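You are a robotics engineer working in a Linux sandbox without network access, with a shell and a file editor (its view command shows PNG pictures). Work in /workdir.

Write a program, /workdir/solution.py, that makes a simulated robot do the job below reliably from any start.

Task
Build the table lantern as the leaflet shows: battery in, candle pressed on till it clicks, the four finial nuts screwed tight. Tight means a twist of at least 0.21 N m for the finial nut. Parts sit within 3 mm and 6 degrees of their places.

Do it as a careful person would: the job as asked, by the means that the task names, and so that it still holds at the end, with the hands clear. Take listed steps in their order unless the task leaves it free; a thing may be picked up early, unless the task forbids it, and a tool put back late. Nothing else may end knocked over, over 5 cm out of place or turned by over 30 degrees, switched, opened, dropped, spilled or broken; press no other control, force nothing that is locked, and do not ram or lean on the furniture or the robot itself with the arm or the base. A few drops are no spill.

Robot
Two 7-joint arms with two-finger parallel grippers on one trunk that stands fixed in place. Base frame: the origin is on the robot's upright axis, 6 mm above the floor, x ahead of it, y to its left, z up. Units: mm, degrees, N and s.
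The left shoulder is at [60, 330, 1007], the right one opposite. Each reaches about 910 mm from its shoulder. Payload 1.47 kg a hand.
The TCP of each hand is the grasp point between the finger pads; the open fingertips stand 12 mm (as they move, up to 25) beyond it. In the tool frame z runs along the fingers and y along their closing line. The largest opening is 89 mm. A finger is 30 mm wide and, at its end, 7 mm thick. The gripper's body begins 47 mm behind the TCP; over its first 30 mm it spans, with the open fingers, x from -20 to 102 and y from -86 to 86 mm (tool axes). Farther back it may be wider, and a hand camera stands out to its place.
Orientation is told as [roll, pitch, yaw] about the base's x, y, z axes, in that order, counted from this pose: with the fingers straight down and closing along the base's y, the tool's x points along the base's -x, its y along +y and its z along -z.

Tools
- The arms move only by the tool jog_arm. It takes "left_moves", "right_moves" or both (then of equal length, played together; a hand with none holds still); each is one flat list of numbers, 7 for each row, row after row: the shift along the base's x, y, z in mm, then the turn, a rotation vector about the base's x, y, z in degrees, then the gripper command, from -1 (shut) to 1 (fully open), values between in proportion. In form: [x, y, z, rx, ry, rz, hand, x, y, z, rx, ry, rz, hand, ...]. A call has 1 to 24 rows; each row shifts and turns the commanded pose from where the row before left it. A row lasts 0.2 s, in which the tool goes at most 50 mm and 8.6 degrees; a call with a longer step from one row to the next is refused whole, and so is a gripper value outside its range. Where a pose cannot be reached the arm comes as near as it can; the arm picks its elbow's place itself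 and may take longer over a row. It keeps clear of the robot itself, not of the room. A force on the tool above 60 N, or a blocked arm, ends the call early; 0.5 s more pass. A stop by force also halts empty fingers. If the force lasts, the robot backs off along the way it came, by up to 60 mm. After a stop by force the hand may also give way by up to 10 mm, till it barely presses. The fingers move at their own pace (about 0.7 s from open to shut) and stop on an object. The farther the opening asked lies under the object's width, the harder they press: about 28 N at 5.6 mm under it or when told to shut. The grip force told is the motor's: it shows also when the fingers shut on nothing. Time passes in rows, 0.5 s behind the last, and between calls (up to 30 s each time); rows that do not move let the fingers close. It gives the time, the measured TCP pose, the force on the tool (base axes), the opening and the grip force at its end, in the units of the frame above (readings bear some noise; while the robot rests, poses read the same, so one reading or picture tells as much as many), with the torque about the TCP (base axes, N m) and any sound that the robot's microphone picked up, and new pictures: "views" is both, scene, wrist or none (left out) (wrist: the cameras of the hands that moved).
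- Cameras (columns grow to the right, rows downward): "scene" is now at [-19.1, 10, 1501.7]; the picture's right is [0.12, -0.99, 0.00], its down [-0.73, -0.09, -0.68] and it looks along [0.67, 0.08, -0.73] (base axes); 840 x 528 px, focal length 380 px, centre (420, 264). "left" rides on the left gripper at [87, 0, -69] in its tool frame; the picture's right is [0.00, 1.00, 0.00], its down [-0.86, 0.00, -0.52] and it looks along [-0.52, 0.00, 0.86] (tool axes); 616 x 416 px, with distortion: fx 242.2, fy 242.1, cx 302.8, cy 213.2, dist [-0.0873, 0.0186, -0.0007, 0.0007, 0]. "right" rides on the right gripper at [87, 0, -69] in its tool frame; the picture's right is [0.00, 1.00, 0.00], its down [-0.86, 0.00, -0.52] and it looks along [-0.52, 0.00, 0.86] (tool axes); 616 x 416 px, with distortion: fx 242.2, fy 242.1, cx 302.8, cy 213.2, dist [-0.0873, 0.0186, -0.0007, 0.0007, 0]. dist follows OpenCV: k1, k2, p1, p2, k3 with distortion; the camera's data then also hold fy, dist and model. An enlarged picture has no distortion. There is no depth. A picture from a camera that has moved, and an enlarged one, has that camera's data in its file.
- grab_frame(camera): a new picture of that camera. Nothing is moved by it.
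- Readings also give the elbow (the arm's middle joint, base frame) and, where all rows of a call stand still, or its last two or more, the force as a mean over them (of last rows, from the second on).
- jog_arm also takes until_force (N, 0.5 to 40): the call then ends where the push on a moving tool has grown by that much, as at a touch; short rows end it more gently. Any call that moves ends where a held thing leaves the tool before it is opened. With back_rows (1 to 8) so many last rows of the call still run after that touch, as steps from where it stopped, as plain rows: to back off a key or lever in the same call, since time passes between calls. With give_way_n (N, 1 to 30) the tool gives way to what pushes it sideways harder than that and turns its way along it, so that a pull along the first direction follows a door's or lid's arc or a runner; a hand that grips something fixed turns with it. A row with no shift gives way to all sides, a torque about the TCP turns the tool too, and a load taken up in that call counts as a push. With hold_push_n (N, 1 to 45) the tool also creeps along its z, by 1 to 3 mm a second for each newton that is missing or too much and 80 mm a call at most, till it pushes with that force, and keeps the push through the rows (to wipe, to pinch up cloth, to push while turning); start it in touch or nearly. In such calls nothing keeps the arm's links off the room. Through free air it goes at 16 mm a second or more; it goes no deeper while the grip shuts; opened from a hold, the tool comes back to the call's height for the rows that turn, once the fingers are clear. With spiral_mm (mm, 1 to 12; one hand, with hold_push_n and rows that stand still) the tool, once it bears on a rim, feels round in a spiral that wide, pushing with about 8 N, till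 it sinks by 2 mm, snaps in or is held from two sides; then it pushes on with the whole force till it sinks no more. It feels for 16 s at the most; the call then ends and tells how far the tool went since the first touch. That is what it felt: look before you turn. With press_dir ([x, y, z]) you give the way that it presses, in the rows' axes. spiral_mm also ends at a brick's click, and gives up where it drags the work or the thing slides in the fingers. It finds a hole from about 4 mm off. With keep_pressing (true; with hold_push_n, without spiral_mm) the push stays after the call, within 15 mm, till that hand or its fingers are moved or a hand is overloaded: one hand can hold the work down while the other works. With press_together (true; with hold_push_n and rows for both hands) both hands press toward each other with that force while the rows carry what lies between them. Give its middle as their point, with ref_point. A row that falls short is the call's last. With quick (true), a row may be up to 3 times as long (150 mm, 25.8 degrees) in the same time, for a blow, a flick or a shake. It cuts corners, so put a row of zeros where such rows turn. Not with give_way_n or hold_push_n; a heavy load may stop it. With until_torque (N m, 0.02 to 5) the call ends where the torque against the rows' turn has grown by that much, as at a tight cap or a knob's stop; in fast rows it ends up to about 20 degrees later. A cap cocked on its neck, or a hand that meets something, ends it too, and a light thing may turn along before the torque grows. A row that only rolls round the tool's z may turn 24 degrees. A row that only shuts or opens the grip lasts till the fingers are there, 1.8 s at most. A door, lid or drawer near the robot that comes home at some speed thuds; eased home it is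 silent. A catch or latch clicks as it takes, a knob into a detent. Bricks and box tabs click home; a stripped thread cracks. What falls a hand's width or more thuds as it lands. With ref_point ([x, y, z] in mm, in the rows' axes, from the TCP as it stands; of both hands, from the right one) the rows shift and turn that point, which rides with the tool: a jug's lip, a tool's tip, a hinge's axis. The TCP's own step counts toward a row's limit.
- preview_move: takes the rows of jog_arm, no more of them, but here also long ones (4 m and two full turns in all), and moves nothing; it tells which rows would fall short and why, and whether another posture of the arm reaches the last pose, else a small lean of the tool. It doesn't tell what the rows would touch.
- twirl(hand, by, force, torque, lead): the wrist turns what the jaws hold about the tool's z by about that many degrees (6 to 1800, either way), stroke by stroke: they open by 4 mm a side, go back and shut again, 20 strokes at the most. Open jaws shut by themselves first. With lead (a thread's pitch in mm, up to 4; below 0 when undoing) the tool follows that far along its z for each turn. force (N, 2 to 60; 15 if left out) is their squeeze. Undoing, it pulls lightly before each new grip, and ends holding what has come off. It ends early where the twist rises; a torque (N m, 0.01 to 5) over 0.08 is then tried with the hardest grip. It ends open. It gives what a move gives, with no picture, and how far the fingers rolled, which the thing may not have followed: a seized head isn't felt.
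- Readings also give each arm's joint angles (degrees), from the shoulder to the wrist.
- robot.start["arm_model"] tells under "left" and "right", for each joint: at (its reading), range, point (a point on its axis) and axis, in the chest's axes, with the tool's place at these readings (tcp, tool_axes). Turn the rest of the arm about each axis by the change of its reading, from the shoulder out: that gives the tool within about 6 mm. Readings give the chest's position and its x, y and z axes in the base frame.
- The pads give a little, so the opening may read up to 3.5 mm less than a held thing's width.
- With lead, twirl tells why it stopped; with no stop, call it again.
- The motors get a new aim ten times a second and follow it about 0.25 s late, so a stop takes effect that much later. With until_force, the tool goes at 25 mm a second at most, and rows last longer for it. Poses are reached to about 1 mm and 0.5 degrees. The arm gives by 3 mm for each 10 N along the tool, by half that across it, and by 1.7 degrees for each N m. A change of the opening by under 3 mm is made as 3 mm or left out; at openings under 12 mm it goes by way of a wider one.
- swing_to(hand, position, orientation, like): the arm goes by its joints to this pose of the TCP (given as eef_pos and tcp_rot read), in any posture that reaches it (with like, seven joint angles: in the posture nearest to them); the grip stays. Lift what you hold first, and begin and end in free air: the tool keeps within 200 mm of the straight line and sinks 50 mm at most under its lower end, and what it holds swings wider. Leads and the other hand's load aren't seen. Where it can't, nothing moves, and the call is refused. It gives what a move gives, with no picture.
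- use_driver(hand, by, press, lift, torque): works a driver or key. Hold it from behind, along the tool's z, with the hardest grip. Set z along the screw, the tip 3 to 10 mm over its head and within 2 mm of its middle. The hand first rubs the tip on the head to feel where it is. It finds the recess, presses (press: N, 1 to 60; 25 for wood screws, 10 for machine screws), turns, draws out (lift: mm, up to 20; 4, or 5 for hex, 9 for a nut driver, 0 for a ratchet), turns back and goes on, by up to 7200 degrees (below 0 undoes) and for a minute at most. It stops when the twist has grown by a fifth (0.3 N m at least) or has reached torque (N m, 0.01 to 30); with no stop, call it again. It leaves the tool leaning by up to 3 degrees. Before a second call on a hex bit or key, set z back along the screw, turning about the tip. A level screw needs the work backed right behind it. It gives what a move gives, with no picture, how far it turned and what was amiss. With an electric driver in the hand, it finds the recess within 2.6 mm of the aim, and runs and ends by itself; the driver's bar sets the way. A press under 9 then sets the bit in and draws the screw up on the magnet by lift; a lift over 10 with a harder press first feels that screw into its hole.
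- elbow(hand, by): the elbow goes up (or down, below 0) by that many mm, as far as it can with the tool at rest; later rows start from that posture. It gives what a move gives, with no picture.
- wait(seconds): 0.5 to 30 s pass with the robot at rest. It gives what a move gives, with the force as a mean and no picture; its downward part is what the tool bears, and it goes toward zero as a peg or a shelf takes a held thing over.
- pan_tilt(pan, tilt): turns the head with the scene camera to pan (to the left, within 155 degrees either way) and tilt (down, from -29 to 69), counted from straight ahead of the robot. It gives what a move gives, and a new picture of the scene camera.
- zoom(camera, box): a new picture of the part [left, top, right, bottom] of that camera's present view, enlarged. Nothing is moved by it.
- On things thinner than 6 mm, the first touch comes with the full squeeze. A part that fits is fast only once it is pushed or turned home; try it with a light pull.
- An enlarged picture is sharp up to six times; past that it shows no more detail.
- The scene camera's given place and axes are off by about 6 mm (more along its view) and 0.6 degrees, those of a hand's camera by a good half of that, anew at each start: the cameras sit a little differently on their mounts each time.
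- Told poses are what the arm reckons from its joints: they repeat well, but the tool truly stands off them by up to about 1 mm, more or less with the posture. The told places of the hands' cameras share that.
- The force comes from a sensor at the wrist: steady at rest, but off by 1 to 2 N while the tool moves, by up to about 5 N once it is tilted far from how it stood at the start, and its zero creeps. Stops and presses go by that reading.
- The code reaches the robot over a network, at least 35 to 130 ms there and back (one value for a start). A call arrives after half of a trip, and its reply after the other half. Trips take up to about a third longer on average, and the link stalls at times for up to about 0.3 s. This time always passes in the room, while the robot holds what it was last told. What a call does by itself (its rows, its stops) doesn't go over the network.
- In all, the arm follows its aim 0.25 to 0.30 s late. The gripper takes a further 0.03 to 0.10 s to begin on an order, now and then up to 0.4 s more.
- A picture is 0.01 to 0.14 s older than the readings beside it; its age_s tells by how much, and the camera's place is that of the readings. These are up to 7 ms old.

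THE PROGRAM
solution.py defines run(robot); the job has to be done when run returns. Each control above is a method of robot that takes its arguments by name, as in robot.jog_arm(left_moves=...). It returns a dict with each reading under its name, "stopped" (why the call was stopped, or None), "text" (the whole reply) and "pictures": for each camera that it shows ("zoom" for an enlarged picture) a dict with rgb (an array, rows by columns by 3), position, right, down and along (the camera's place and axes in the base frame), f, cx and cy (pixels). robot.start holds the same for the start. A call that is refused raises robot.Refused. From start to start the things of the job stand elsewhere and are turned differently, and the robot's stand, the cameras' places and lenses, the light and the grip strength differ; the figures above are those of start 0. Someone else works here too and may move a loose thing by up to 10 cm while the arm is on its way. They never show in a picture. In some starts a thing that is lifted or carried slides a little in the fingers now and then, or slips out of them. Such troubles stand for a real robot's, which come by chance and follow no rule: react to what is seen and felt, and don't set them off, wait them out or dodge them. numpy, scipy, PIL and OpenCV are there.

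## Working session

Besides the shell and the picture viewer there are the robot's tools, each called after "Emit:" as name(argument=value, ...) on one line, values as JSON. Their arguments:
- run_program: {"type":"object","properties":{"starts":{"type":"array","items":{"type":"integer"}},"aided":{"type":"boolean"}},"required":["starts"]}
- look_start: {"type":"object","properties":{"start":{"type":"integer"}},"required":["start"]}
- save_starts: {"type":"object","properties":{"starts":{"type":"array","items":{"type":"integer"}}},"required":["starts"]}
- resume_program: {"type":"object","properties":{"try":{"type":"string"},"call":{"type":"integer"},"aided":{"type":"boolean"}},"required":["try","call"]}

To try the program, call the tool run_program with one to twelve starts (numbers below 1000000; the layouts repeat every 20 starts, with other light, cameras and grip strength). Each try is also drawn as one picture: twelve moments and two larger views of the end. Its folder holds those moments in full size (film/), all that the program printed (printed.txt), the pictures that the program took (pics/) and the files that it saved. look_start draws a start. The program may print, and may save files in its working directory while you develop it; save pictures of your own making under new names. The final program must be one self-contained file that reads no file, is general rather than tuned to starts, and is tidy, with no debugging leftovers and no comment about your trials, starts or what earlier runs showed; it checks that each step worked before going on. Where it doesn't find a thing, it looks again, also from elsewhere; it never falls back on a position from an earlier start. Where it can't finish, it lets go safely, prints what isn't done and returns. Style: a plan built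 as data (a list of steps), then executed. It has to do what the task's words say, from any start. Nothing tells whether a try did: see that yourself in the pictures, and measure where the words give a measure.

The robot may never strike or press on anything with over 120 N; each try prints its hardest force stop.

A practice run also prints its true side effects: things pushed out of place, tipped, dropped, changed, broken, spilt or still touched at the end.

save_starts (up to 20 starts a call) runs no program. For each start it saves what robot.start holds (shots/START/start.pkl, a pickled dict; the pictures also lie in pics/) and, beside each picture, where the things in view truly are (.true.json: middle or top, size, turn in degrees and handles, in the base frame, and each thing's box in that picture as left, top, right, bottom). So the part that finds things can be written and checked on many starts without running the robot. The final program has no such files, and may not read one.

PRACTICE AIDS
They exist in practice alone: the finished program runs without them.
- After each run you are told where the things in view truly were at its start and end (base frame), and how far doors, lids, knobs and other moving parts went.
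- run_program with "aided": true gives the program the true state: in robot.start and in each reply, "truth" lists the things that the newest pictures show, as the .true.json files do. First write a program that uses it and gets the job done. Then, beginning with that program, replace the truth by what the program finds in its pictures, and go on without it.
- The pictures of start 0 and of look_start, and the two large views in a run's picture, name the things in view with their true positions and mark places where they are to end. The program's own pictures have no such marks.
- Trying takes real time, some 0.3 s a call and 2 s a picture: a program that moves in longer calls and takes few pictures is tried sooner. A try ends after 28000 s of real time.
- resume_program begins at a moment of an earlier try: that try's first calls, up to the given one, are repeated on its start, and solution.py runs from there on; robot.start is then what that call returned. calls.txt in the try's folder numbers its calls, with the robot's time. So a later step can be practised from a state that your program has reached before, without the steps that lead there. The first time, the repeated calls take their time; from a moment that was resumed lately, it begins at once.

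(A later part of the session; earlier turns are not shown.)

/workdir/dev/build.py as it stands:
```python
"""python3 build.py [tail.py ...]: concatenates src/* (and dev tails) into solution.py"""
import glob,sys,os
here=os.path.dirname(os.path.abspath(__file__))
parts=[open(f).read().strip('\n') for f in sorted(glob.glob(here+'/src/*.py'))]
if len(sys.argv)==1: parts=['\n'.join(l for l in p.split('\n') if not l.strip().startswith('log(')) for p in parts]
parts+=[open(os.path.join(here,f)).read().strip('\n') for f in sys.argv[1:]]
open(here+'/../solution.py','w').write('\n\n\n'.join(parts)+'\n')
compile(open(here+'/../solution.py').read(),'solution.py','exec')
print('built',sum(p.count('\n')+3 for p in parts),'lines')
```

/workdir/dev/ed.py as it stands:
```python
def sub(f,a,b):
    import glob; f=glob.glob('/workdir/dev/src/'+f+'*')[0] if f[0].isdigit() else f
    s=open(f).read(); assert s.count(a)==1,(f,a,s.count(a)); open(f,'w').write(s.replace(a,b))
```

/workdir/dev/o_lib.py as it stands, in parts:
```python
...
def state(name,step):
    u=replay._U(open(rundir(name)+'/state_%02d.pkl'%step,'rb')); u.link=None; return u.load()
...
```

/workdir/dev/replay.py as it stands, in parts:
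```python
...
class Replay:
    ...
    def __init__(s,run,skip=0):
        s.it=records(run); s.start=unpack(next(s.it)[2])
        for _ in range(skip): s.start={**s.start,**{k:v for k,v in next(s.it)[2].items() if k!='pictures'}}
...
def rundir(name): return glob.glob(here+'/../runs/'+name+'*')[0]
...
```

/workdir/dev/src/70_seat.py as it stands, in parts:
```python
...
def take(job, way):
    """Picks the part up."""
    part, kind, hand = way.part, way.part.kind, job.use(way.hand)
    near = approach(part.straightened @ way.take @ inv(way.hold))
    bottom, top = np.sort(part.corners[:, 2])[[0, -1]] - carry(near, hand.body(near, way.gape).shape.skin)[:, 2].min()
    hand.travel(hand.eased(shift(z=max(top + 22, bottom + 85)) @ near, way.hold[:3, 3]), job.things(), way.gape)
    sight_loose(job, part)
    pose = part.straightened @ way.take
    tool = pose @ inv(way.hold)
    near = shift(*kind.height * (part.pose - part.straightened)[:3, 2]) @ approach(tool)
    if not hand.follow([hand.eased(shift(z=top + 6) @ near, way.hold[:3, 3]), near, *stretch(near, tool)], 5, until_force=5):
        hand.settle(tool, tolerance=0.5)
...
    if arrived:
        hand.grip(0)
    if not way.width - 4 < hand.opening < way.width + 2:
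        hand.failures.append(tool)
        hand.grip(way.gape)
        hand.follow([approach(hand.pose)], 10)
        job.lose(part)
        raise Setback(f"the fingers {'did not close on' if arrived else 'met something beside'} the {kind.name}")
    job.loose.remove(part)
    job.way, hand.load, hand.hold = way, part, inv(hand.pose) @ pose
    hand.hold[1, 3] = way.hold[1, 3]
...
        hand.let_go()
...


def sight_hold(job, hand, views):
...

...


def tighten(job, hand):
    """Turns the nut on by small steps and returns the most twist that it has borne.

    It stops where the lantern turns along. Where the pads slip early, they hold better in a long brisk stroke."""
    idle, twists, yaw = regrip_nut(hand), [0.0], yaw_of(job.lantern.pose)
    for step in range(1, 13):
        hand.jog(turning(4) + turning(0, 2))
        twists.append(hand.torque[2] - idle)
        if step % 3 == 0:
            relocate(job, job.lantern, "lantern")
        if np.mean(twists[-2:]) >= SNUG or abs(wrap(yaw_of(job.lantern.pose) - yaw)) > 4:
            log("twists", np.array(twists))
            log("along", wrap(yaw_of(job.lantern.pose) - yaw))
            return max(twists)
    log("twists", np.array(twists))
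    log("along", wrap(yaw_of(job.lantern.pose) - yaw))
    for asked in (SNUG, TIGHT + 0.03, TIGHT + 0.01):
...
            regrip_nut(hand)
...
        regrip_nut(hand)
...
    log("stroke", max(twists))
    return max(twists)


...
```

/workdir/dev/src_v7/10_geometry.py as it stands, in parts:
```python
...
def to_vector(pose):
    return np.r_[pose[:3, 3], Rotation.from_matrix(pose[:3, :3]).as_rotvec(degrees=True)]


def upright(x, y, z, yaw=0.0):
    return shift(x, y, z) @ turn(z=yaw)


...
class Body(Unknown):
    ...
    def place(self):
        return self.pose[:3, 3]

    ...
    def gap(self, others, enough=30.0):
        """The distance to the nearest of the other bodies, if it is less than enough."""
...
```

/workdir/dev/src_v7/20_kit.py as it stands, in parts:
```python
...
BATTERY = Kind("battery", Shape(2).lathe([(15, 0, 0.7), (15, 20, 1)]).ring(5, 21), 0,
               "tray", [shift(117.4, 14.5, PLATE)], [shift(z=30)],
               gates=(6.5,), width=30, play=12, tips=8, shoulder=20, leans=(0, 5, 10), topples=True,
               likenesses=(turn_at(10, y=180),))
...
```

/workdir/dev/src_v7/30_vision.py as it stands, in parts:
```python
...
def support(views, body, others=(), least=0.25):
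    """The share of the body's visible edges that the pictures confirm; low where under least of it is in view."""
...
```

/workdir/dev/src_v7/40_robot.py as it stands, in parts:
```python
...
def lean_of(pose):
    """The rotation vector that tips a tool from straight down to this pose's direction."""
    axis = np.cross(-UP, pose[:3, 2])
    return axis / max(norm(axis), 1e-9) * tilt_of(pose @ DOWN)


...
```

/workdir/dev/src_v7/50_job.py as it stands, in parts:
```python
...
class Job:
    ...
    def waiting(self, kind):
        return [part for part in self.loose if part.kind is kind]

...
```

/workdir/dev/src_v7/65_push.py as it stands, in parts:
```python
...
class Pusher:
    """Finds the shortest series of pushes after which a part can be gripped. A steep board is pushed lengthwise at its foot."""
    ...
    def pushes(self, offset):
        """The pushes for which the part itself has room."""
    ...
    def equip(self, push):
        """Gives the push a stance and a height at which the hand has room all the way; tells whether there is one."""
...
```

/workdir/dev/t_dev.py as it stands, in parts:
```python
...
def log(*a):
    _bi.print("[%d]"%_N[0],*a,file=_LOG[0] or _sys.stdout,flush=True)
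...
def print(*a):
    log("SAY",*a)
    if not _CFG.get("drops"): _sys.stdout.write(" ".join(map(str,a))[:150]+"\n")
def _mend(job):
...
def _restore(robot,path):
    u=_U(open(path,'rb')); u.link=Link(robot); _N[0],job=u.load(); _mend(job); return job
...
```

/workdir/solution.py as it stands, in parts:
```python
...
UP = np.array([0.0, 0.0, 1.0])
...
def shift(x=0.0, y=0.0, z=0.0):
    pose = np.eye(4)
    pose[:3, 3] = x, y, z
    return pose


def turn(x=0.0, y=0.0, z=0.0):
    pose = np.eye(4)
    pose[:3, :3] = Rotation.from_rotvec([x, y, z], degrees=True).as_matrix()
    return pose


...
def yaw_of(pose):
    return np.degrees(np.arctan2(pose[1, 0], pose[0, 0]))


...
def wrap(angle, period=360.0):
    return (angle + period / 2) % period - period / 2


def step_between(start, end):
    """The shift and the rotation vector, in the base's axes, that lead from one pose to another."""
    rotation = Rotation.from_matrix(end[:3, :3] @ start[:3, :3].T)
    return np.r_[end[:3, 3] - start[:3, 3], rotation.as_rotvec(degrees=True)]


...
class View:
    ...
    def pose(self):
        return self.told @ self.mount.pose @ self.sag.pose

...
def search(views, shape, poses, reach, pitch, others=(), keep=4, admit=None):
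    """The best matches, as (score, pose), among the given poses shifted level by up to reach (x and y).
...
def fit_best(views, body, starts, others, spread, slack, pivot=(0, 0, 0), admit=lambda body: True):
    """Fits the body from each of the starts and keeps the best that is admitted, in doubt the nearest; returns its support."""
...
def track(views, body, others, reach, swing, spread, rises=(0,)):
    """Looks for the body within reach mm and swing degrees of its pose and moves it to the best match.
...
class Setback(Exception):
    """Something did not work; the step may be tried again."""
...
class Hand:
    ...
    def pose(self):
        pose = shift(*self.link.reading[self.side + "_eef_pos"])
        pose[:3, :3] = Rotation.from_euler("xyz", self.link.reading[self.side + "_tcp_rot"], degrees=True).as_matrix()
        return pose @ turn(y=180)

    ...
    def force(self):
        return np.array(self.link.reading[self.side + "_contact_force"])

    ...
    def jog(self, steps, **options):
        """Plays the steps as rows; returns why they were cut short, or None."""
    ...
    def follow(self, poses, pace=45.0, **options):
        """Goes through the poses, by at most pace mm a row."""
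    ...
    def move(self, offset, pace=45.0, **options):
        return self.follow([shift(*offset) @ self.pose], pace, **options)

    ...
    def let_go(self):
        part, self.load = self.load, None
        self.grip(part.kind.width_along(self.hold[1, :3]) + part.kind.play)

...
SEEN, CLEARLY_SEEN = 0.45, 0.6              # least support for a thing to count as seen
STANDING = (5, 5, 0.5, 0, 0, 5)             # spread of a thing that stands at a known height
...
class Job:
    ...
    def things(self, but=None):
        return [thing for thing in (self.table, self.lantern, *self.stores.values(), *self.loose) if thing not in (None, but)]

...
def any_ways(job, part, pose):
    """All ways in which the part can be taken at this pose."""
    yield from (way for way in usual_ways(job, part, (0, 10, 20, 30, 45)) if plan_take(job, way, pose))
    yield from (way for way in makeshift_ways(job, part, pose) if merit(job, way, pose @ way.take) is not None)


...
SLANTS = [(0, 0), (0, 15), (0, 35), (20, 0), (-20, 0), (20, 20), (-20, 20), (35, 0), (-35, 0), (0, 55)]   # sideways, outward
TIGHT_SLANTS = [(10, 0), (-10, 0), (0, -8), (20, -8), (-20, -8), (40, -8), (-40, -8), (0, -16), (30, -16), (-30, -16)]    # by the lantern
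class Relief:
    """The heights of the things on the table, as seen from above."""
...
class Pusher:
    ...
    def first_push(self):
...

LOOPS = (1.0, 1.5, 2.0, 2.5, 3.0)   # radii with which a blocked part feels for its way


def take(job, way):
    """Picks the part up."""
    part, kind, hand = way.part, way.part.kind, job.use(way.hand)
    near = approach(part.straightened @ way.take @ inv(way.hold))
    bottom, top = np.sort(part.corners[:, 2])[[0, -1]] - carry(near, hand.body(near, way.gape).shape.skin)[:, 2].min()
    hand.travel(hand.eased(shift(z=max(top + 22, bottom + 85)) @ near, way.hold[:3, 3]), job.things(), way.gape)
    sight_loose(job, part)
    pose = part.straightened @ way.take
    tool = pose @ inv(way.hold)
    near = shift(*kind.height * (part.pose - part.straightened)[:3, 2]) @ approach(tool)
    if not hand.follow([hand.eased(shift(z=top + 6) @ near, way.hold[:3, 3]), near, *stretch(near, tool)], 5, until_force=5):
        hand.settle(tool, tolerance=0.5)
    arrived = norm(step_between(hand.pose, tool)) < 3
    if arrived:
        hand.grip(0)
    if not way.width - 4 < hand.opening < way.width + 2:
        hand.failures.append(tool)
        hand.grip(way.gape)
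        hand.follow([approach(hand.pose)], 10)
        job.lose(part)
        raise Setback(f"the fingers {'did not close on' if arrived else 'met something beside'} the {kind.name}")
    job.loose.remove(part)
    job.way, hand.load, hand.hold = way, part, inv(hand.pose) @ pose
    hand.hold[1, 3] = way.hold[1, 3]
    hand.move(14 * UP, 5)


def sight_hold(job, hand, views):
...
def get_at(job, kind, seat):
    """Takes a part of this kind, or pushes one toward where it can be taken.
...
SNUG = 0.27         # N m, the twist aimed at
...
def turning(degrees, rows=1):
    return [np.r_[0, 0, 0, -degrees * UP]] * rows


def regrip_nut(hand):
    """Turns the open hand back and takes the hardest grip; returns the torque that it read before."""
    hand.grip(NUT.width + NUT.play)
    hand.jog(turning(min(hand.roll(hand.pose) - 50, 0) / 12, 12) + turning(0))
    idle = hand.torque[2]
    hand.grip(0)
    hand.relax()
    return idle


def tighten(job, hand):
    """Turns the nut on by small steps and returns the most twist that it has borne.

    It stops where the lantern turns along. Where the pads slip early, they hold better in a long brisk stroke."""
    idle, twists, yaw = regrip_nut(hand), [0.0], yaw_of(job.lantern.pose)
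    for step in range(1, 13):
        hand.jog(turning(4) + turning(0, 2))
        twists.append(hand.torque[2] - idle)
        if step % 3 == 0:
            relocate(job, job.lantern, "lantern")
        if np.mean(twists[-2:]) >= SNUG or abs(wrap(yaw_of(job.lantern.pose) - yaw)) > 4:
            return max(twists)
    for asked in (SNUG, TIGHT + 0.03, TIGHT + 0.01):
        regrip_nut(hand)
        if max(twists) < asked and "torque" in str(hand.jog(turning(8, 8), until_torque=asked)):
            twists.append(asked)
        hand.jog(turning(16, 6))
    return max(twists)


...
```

```bash
cd /workdir/dev; cat > e_tight.py <<'E'
from ed import sub
sub('70','''LOOPS = (1.0, 1.5, 2.0, 2.5, 3.0)   # radii with which a blocked part feels for its way
''','''LOOPS = (1.0, 1.5, 2.0, 2.5, 3.0)   # radii with which a blocked part feels for its way
HEAVY = 8.0                         # N, more than any loose part weighs
''')
sub('70','''    hand.move(14 * UP, 5)

''','''    if "force" in str(hand.move(14 * UP, 5, until_force=25)) or idle - hand.force[2] > HEAVY:
        hand.follow([tool], 3, until_force=2 * HEAVY)
        hand.let_go()
        raise Setback(f"the {kind.name} does not come away freely")

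''')
sub('70','''    arrived = norm(step_between(hand.pose, tool)) < 3
''','''    arrived, idle = norm(step_between(hand.pose, tool)) < 3, min(hand.force[2], 1)
''')
sub('70','''def tighten(job, hand):
''','''def turned_along(job, hand):
    """Whether the lantern has turned about the nut under the hand; its pose is brought up to date."""
    lantern, pivot, yaw = job.lantern, shift(*hand.pose[:3, 3]), yaw_of(job.lantern.pose)
    if track(job.views(lantern.corners), lantern, job.things(), 12, 6, STANDING) < CLEARLY_SEEN:
        poses = [pivot @ turn(z=-angle) @ inv(pivot) @ lantern.pose for angle in range(0, 170, 2)]
        views = job.views(lantern.corners, 120)
        matches = search(views, lantern.shape, poses, 14, 2, job.things(lantern))
        fit_best(views, lantern, [poses[0]] + [pose for _, pose in matches], job.things(), STANDING, 3)
    return abs(wrap(yaw_of(lantern.pose) - yaw)) > 4


def tighten(job, hand):
''')
sub('70','''        regrip_nut(hand)
        if max(twists) < asked and "torque" in str(hand.jog(turning(8, 8), until_torque=asked)):
            twists.append(asked)
        hand.jog(turning(16, 6))
''','''        if max(twists) < asked:
            regrip_nut(hand)
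            twists.append(asked * ("torque" in str(hand.jog(turning(8, 8), until_torque=asked))))
        regrip_nut(hand)
        firm = "torque" in str(hand.jog(turning(16, 2 if max(twists) >= SNUG else 6), until_torque=SNUG + 0.03))
        log("brisk", firm, max(twists))
        if turned_along(job, hand) or firm:
            return max(*twists, SNUG * firm)
''')
E
PYTHONPATH=. python3 e_tight.py && python3 build.py && python3 lint.py | grep -v "unused local"; cp sol_v7.py ../solution.py; sed -n '/\[91[0-9]\]/,/\[921\]/p' ../runs/067_start54/log.txt | grep "  \. " | cut -c1-230 | head -16; grep -h until_torque ../runs/067_start3[34]/log.txt | cut -c1-260 | head -3; sed -n 1,60p replay.py
```

```text
built 2503 lines
unused globals {'run'}
longest line 140
[910]   . jog_a l 6 [0. 0. 0.]  t 1517.9 [640.0, 74.5, 950.0] [-0.1, 0.3, 108.0] F [0.3, 0.3, 0.3] w 22.5 
[911]   . jog_a l 1 [0. 0. 0.]  t 1518.9 [639.4, 73.9, 949.9] [-0.1, 0.3, 107.4] F [0.1, 0.1, 0.3] w 35.5 
[912]   . jog_a l 13 [0. 0. 0.]  t 1522.1 [638.8, 73.7, 950.1] [0.1, 0.2, -153.7] F [0.0, 0.0, 0.2] w 35.5 
[913]   . jog_a l 1 [0. 0. 0.]  t 1523.3 [639.0, 73.5, 950.4] [0.2, 0.2, -153.7] F [1.0, -0.8, 0.2] w 22.8 
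[914]   . jog_a l 2 [ 0.2 -0.2  0. ]  t 1524.3 [638.9, 73.6, 950.4] [0.1, 0.2, -153.7] F [-0.7, -0.3, 1.7] w 22.8 
[915]   . jog_a l 6 [0. 0. 0.]  t 1526.2 [639.0, 71.9, 950.4] [0.2, 0.3, 110.5] F [-2.4, -2.1, 0.5] w 22.8 
[916]   . jog_a l 1 [0. 0. 0.]  t 1527.2 [639.3, 73.7, 950.3] [0.2, 0.3, 110.4] F [-0.1, 0.2, 0.3] w 36.5 
[917]   . jog_a l 13 [0. 0. 0.]  t 1530.4 [639.5, 74.0, 949.9] [0.1, -0.1, -153.8] F [0.1, 0.1, 0.2] w 36.5 
[918]   . jog_a l 1 [0. 0. 0.]  t 1531.4 [639.7, 73.6, 950.2] [0.1, -0.1, -153.9] F [0.8, -1.1, 0.6] w 22.5 
[919]   . jog_a l 2 [ 0.2 -0.3  0. ]  t 1532.4 [639.8, 73.6, 950.2] [0.1, -0.1, -153.9] F [0.5, -0.7, 0.6] w 22.5 
[920]   . jog_a l 6 [0. 0. 0.]  t 1534.2 [639.0, 71.8, 950.1] [0.2, 0.2, 110.4] F [-2.2, -3.3, 0.5] w 22.8 
[921]   . jog_a l 1 [0. 0. 0.]  t 1535.2 [639.7, 73.6, 950.0] [0.2, 0.3, 110.2] F [0.1, -0.1, 0.1] w 36.5 
[935]   . jog_a l 8 [0. 0. 0.] {'until_torque': 0.27} t 1432.8 [631.1, -9.6, 952.1] [0.0, 0.3, 178.7] F [-0.9, 0.6, -1.0] w 22.8 STOP 4 (left hand): the torque grew by the amount asked; the commanded pose is now the measured one
[1077]   . jog_a l 8 [0. 0. 0.] {'until_torque': 0.27} t 1768.5 [627.6, 95.1, 951.9] [0.0, 1.2, 177.7] F [-0.9, 0.0, -0.7] w 22.4 STOP 5 (left hand): the torque grew by the amount asked; the commanded pose is now the measured one
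[1173]   . jog_a l 8 [0. 0. 0.] {'until_torque': 0.27} t 2010.5 [527.2, -12.0, 952.2] [-0.1, -0.7, 156.3] F [-0.2, 0.7, -1.0] w 22.4 STOP 6 (left hand): the torque grew by the amount asked; the commanded pose is now the measured one
"""python3 replay.py RUN [STEP [UNTIL]]: replays a recorded try offline with the present source (pictures go to /tmp/rp)"""
import glob,sys,os,pickle,numpy as np,cv2
here=os.path.dirname(os.path.abspath(__file__))
for f in sorted(glob.glob(here+'/src/*.py'))+[here+'/t_dev.py']: exec(compile(open(f).read(),f,'exec'))
class Diverged(BaseException): pass
def records(run):
    with open(run+'/rec.pkl','rb') as f:
        while True:
            try: yield pickle.load(f)
            except EOFError: return
def unpack(r):
    if 'pictures' in r: r['pictures']={k:{**v,'rgb':cv2.imdecode(v['rgb'],1)} for k,v in r['pictures'].items()}
    return r
class Replay:
    class Refused(Exception): pass
    def __init__(s,run,skip=0):
        s.it=records(run); s.start=unpack(next(s.it)[2])
        for _ in range(skip): s.start={**s.start,**{k:v for k,v in next(s.it)[2].items() if k!='pictures'}}
    def __getattr__(s,name):
        def call(**kw):
            n,k,r=next(s.it,(None,None,None)); _N[0]+=1
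            if n!=name or k.get('camera')!=kw.get('camera'): raise Diverged('%d: recorded %s, asked %s'%(_N[0],n,name))
            if 'refused' in r: raise s.Refused(r['refused'])
            if VERBOSE: _note(name,k,r)
            return unpack(r)
        return call
VERBOSE=False
def rundir(name): return glob.glob(here+'/../runs/'+name+'*')[0]
def restore(name,step):
    run_=rundir(name); cfg=pickle.load(open(run_+'/cfg.pkl','rb'))
    def count(p):
        u=_U(open(p,'rb')); u.link=None; return u.load()[0]
    path=run_+'/state_%02d.pkl'%step
    return Replay(run_,count(path)-(count(cfg['state']) if cfg.get('state') else 0)),path
def scratch():
    os.makedirs('/tmp/rp',exist_ok=True); os.chdir('/tmp/rp')
    for f in glob.glob('*'): os.remove(f)
if __name__=='__main__':
    a=sys.argv[1:]; step=int(a[1]) if len(a)>1 else 0
    robot,path=restore(a[0],step); scratch()
    try: _main(robot,{'state':path,'until':int(a[2]) if len(a)>2 else step+1})
    except Diverged as e: log('DIVERGED',e)
```

View /workdir/runs/067_start37/dbg_0216_best.jpg

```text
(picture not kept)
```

```bash
cd /workdir/dev; cat > e_t2.py <<'E'
from ed import sub
sub('70','''    lantern, pivot, yaw = job.lantern, shift(*hand.pose[:3, 3]), yaw_of(job.lantern.pose)
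''','''    lantern, pivot, before = job.lantern, shift(*hand.pose[:3, 3]), job.lantern.pose
''')
sub('70','inv(pivot) @ lantern.pose for angle','inv(pivot) @ before for angle')
sub('70','poses, 14, 2, job.things(lantern))','poses, 8, 2, job.things(lantern))')
sub('70','[poses[0]] + [pose for _, pose in matches]','[before] + [pose for _, pose in matches]')
sub('70','return abs(wrap(yaw_of(lantern.pose) - yaw)) > 4','return abs(wrap(yaw_of(lantern.pose) - yaw_of(before))) > 4')
E
PYTHONPATH=. python3 e_t2.py
cat > o_t54.py <<'E'
import replay; from o_lib import *
import time
replay._PICS[0]=False; replay._LOG[0]=open('/dev/null','w')
w=lambda *a: sys.stdout.write(' '.join(map(str,a))+'\n')
run=rundir('067_start54'); job=replay._restore(Replay(run,921),run+'/state_19.pkl'); replay._JOB[0]=job; job.busy=job.hands[0]
V=[job.views(job.lantern.corners) for _ in range(3)]; it=iter([V[0],V[2]]); job.views=lambda *a: next(it)
w(to_vector(job.lantern.pose)); t=time.time()
w(turned_along(job,job.busy),to_vector(job.lantern.pose),support(V[2],job.lantern),time.time()-t)
E
cat > o_b37.py <<'E'
import replay; from o_lib import *
import time
replay._PICS[0]=False; replay._LOG[0]=open('/dev/null','w')
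job=state('067_start37',3)[1]; replay._mend(job); replay._JOB[0]=job
def w(*a): sys.stdout.write(' '.join(map(str,a))+'\n'); sys.stdout.flush()
p=job.waiting(BATTERY)[0]; p.pose=upright(631,130,p.place[2]); t=time.time()
w(p.gap([job.lantern],60))
P=Pusher(job,p); w([(round(q.yaw),int(q.length),P.equip(q)) for q in P.pushes(np.zeros(3)) if q.length==15],time.time()-t)
replay.SLANTS=replay.SLANTS+[(a,o) for a in (0,-5,5,-10,10) for o in (-25,-16,0,25,45,60,70,78)]
P=Pusher(job,p)
for q in P.pushes(np.zeros(3)):
    if q.length in(15,30) and P.equip(q): w(round(q.yaw),q.length,q.stance.hand.side,lean_of(q.stance.tool).round(),time.time()-t)
E
(OMP_NUM_THREADS=1 timeout 50 python3 o_t54.py 2>&1 | tail -4) & (OMP_NUM_THREADS=1 timeout 50 python3 o_b37.py 2>&1 | tail -14); wait
```

```text
[588.02  22.3  744.05  -0.     0.     1.96]
True [564.47  76.47 744.26   0.     0.   -47.52] 0.6532258936163006 3.18477201461792
36.96452808014901
[(1, 15, False), (181, 15, True), (271, 15, False), (4, 15, False), (184, 15, True), (274, 15, False), (2, 15, False), (47, 15, False), (182, 15, True), (227, 15, True), (272, 15, False), (317, 15, False)] 5.130486488342285
181 30 left [ 5. 16. -0.] 8.864478826522827
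181 15 left [-0. 16.  0.] 8.87941837310791
184 30 left [-1. 16.  0.] 12.5201895236969
184 15 left [-1. 16.  0.] 12.532795667648315
182 30 left [ 4. 16. -0.] 18.42796564102173
182 15 left [-1. 16.  0.] 18.441336154937744
227 30 left [-26.  24.   0.] 19.489295721054077
227 15 left [-26.  24.   0.] 19.499783992767334
```

```bash
cd /workdir/dev; cat > o_b37.py <<'E'
import replay; from o_lib import *
import time
replay._PICS[0]=False; replay._LOG[0]=open('/dev/null','w')
job=state('067_start37',3)[1]; replay._mend(job); replay._JOB[0]=job
def w(*a): sys.stdout.write(' '.join(map(str,a))+'\n'); sys.stdout.flush()
p=job.waiting(BATTERY)[0]; z=p.place[2]; p.pose=upright(631,130,z); t=time.time()
if sys.argv[1]=='a':
    for dy in (-20,-35,-50):
        L=job.lantern.pose; job.lantern.pose=shift(y=dy)@L
        q=Pusher(job,p).first_push()
        w('lantern',dy,'rackgap',job.lantern.gap([job.stores['rack']],90),'grip',any(any_ways(job,p,p.pose)),'push',q and (q.yaw,q.length),time.time()-t); job.lantern.pose=L
else:
    replay.TIGHT_SLANTS=replay.TIGHT_SLANTS+[(0,-25),(0,-35),(0,70),(5,70),(-5,70),(0,78)]
    q=Pusher(job,p).first_push(); w('more slants',q and (q.yaw,q.length),time.time()-t)
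    for x in (600,570,540,510,480):
        w(x,[any(any_ways(job,p,upright(x,y,z))) for y in (130,115)])
E
(OMP_NUM_THREADS=1 timeout 45 python3 o_b37.py a 2>&1 | tail -4) & (OMP_NUM_THREADS=1 timeout 45 python3 o_b37.py b 2>&1 | tail -7); wait; python3 build.py && python3 lint.py | grep -v "unused local"; cp ../solution.py sol_v8.py; diff sol_v7.py sol_v8.py
```

```text
lantern -20 rackgap 68.96128400123087 grip False push None 8.28140640258789
lantern -35 rackgap 53.990202099150565 grip True push None 20.77481198310852
lantern -50 rackgap 39.01912019707032 grip True push (np.float64(226.925303998642), 15) 24.505183458328247
more slants (np.float64(226.925303998642), 15) 31.086853504180908
600 [False, False]
570 [False, False]
540 [False, False]
510 [True, True]
480 [True, True]
built 2503 lines
unused globals {'run'}
longest line 140
1999a2000
> HEAVY = 8.0                         # N, more than any loose part weighs
2014c2015
<     arrived = norm(step_between(hand.pose, tool)) < 3
---
>     arrived, idle = norm(step_between(hand.pose, tool)) < 3, min(hand.force[2], 1)
2026c2027,2030
<     hand.move(14 * UP, 5)
---
>     if "force" in str(hand.move(14 * UP, 5, until_force=25)) or idle - hand.force[2] > HEAVY:
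>         hand.follow([tool], 3, until_force=2 * HEAVY)
>         hand.let_go()
>         raise Setback(f"the {kind.name} does not come away freely")
2338a2343,2353
> def turned_along(job, hand):
>     """Whether the lantern has turned about the nut under the hand; its pose is brought up to date."""
>     lantern, pivot, before = job.lantern, shift(*hand.pose[:3, 3]), job.lantern.pose
>     if track(job.views(lantern.corners), lantern, job.things(), 12, 6, STANDING) < CLEARLY_SEEN:
>         poses = [pivot @ turn(z=-angle) @ inv(pivot) @ before for angle in range(0, 170, 2)]
>         views = job.views(lantern.corners, 120)
>         matches = search(views, lantern.shape, poses, 8, 2, job.things(lantern))
>         fit_best(views, lantern, [before] + [pose for _, pose in matches], job.things(), STANDING, 3)
>     return abs(wrap(yaw_of(lantern.pose) - yaw_of(before))) > 4
> 
> 
2351a2367,2369
>         if max(twists) < asked:
>             regrip_nut(hand)
>             twists.append(asked * ("torque" in str(hand.jog(turning(8, 8), until_torque=asked))))
2353,2355c2371,2373
<         if max(twists) < asked and "torque" in str(hand.jog(turning(8, 8), until_torque=asked)):
<             twists.append(asked)
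<         hand.jog(turning(16, 6))
---
>         firm = "torque" in str(hand.jog(turning(16, 2 if max(twists) >= SNUG else 6), until_torque=SNUG + 0.03))
>         if turned_along(job, hand) or firm:
>             return max(*twists, SNUG * firm)
```

```bash
cd /workdir/dev; cat > e_t3.py <<'E'
from ed import sub
sub('65','''    # by the lantern
''','''    # by the lantern
LANE_SLANTS = [(0, -25), (0, -35), (0, 70), (5, 70), (-5, 70), (0, 78)]     # between tall things, where nothing else fits
''')
sub('65','''    def __init__(self, job, part):
        self.job, self.part, self.relief = job, part, Relief(job.things(part))
''','''    def __init__(self, job, part, hemmed_in):
        self.job, self.part, self.hemmed_in, self.relief = job, part, hemmed_in, Relief(job.things(part))
''')
sub('65','''    @lru_cache
    def stances''','''    @lru_cache(16)
    def stances''')
sub('65','cramped = part.gap([self.job.lantern], 40) < 40','cramped = self.hemmed_in or part.gap([self.job.lantern], 40) < 40')
sub('65','slants = SLANTS + TIGHT_SLANTS if cramped else SLANTS','slants = SLANTS + TIGHT_SLANTS * int(cramped) + LANE_SLANTS * self.hemmed_in')
sub('70','''        for part in sorted(parts, key=lambda part: part.stands):
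            push = Pusher(job, part).first_push()
''','''        for hemmed_in, part in itertools.product((False, True), sorted(parts, key=lambda part: part.stands)):
            push = Pusher(job, part, hemmed_in).first_push()
''')
E
PYTHONPATH=. python3 e_t3.py; grep -n "Pusher(" src/*.py; python3 build.py && python3 lint.py | grep -v "unused local"; cp ../solution.py sol_v8.py; rm -rf src_v8; cp -r src src_v8
cat > o_b37.py <<'E'
import replay; from o_lib import *
import time,resource
replay._PICS[0]=False; replay._LOG[0]=open('/dev/null','w')
job=state('067_start37',3)[1]; replay._mend(job); replay._JOB[0]=job
def w(*a): sys.stdout.write(' '.join(map(str,a))+'\n'); sys.stdout.flush()
p=job.waiting(BATTERY)[0]; z=p.place[2]; p.pose=upright(631,130,z); t=time.time()
replay.shove=lambda job,part,push: w('shove',push.yaw,push.length)
get_at(job,BATTERY,BATTERY.seats[0]); w(time.time()-t,resource.getrusage(0).ru_maxrss//1024,'MB')
E
OMP_NUM_THREADS=1 timeout 45 python3 o_b37.py 2>&1 | tail -4; grep -h " END " ../runs/067_start*/log.txt | cut -c1-60; stat -c '%y' ../runs/066_start*/calls.txt | cut -c12-19 | sort | tr '\n' ' '
```

```text
src/70_seat.py:221:            push = Pusher(job, part, hemmed_in).first_push()
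built 2504 lines
unused globals {'run'}
longest line 140
[1845] END t 3571.8 cpu 901 real 5373
[2253] END t 4619.7 cpu 1590 real 6678
[1181] END t 2185.6 cpu 260 real 3423
[1347] END t 2363.3 cpu 301 real 3923
[1341] END t 2423.8 cpu 251 real 3956
[1278] END t 2329.7 cpu 223 real 3865
[1205] END t 2130.0 cpu 217 real 3405
[1139] END t 2037.8 cpu 230 real 3405
[1579] END t 2985.7 cpu 616 real 4505
[1233] END t 2267.4 cpu 191 real 3613
[1117] END t 1897.3 cpu 396 real 3884
00:00:00 00:00:00 00:00:00 00:00:00 00:00:00 00:00:00 00:00:00 00:00:00 00:00:00 00:00:00 00:00:00 00:00:00 
```

```bash
cd /workdir/dev; (OMP_NUM_THREADS=1 timeout 400 python3 o_b37.py > /tmp/b37.txt 2>&1 &) ; cmp ../solution.py sol_v8.py && python3 -c "import sys; sys.path.insert(0,'/workdir'); import solution; print('imports', len(solution.PLAN))"; grep -c "log(\"" ../solution.py
```

```text
imports 24
0
```

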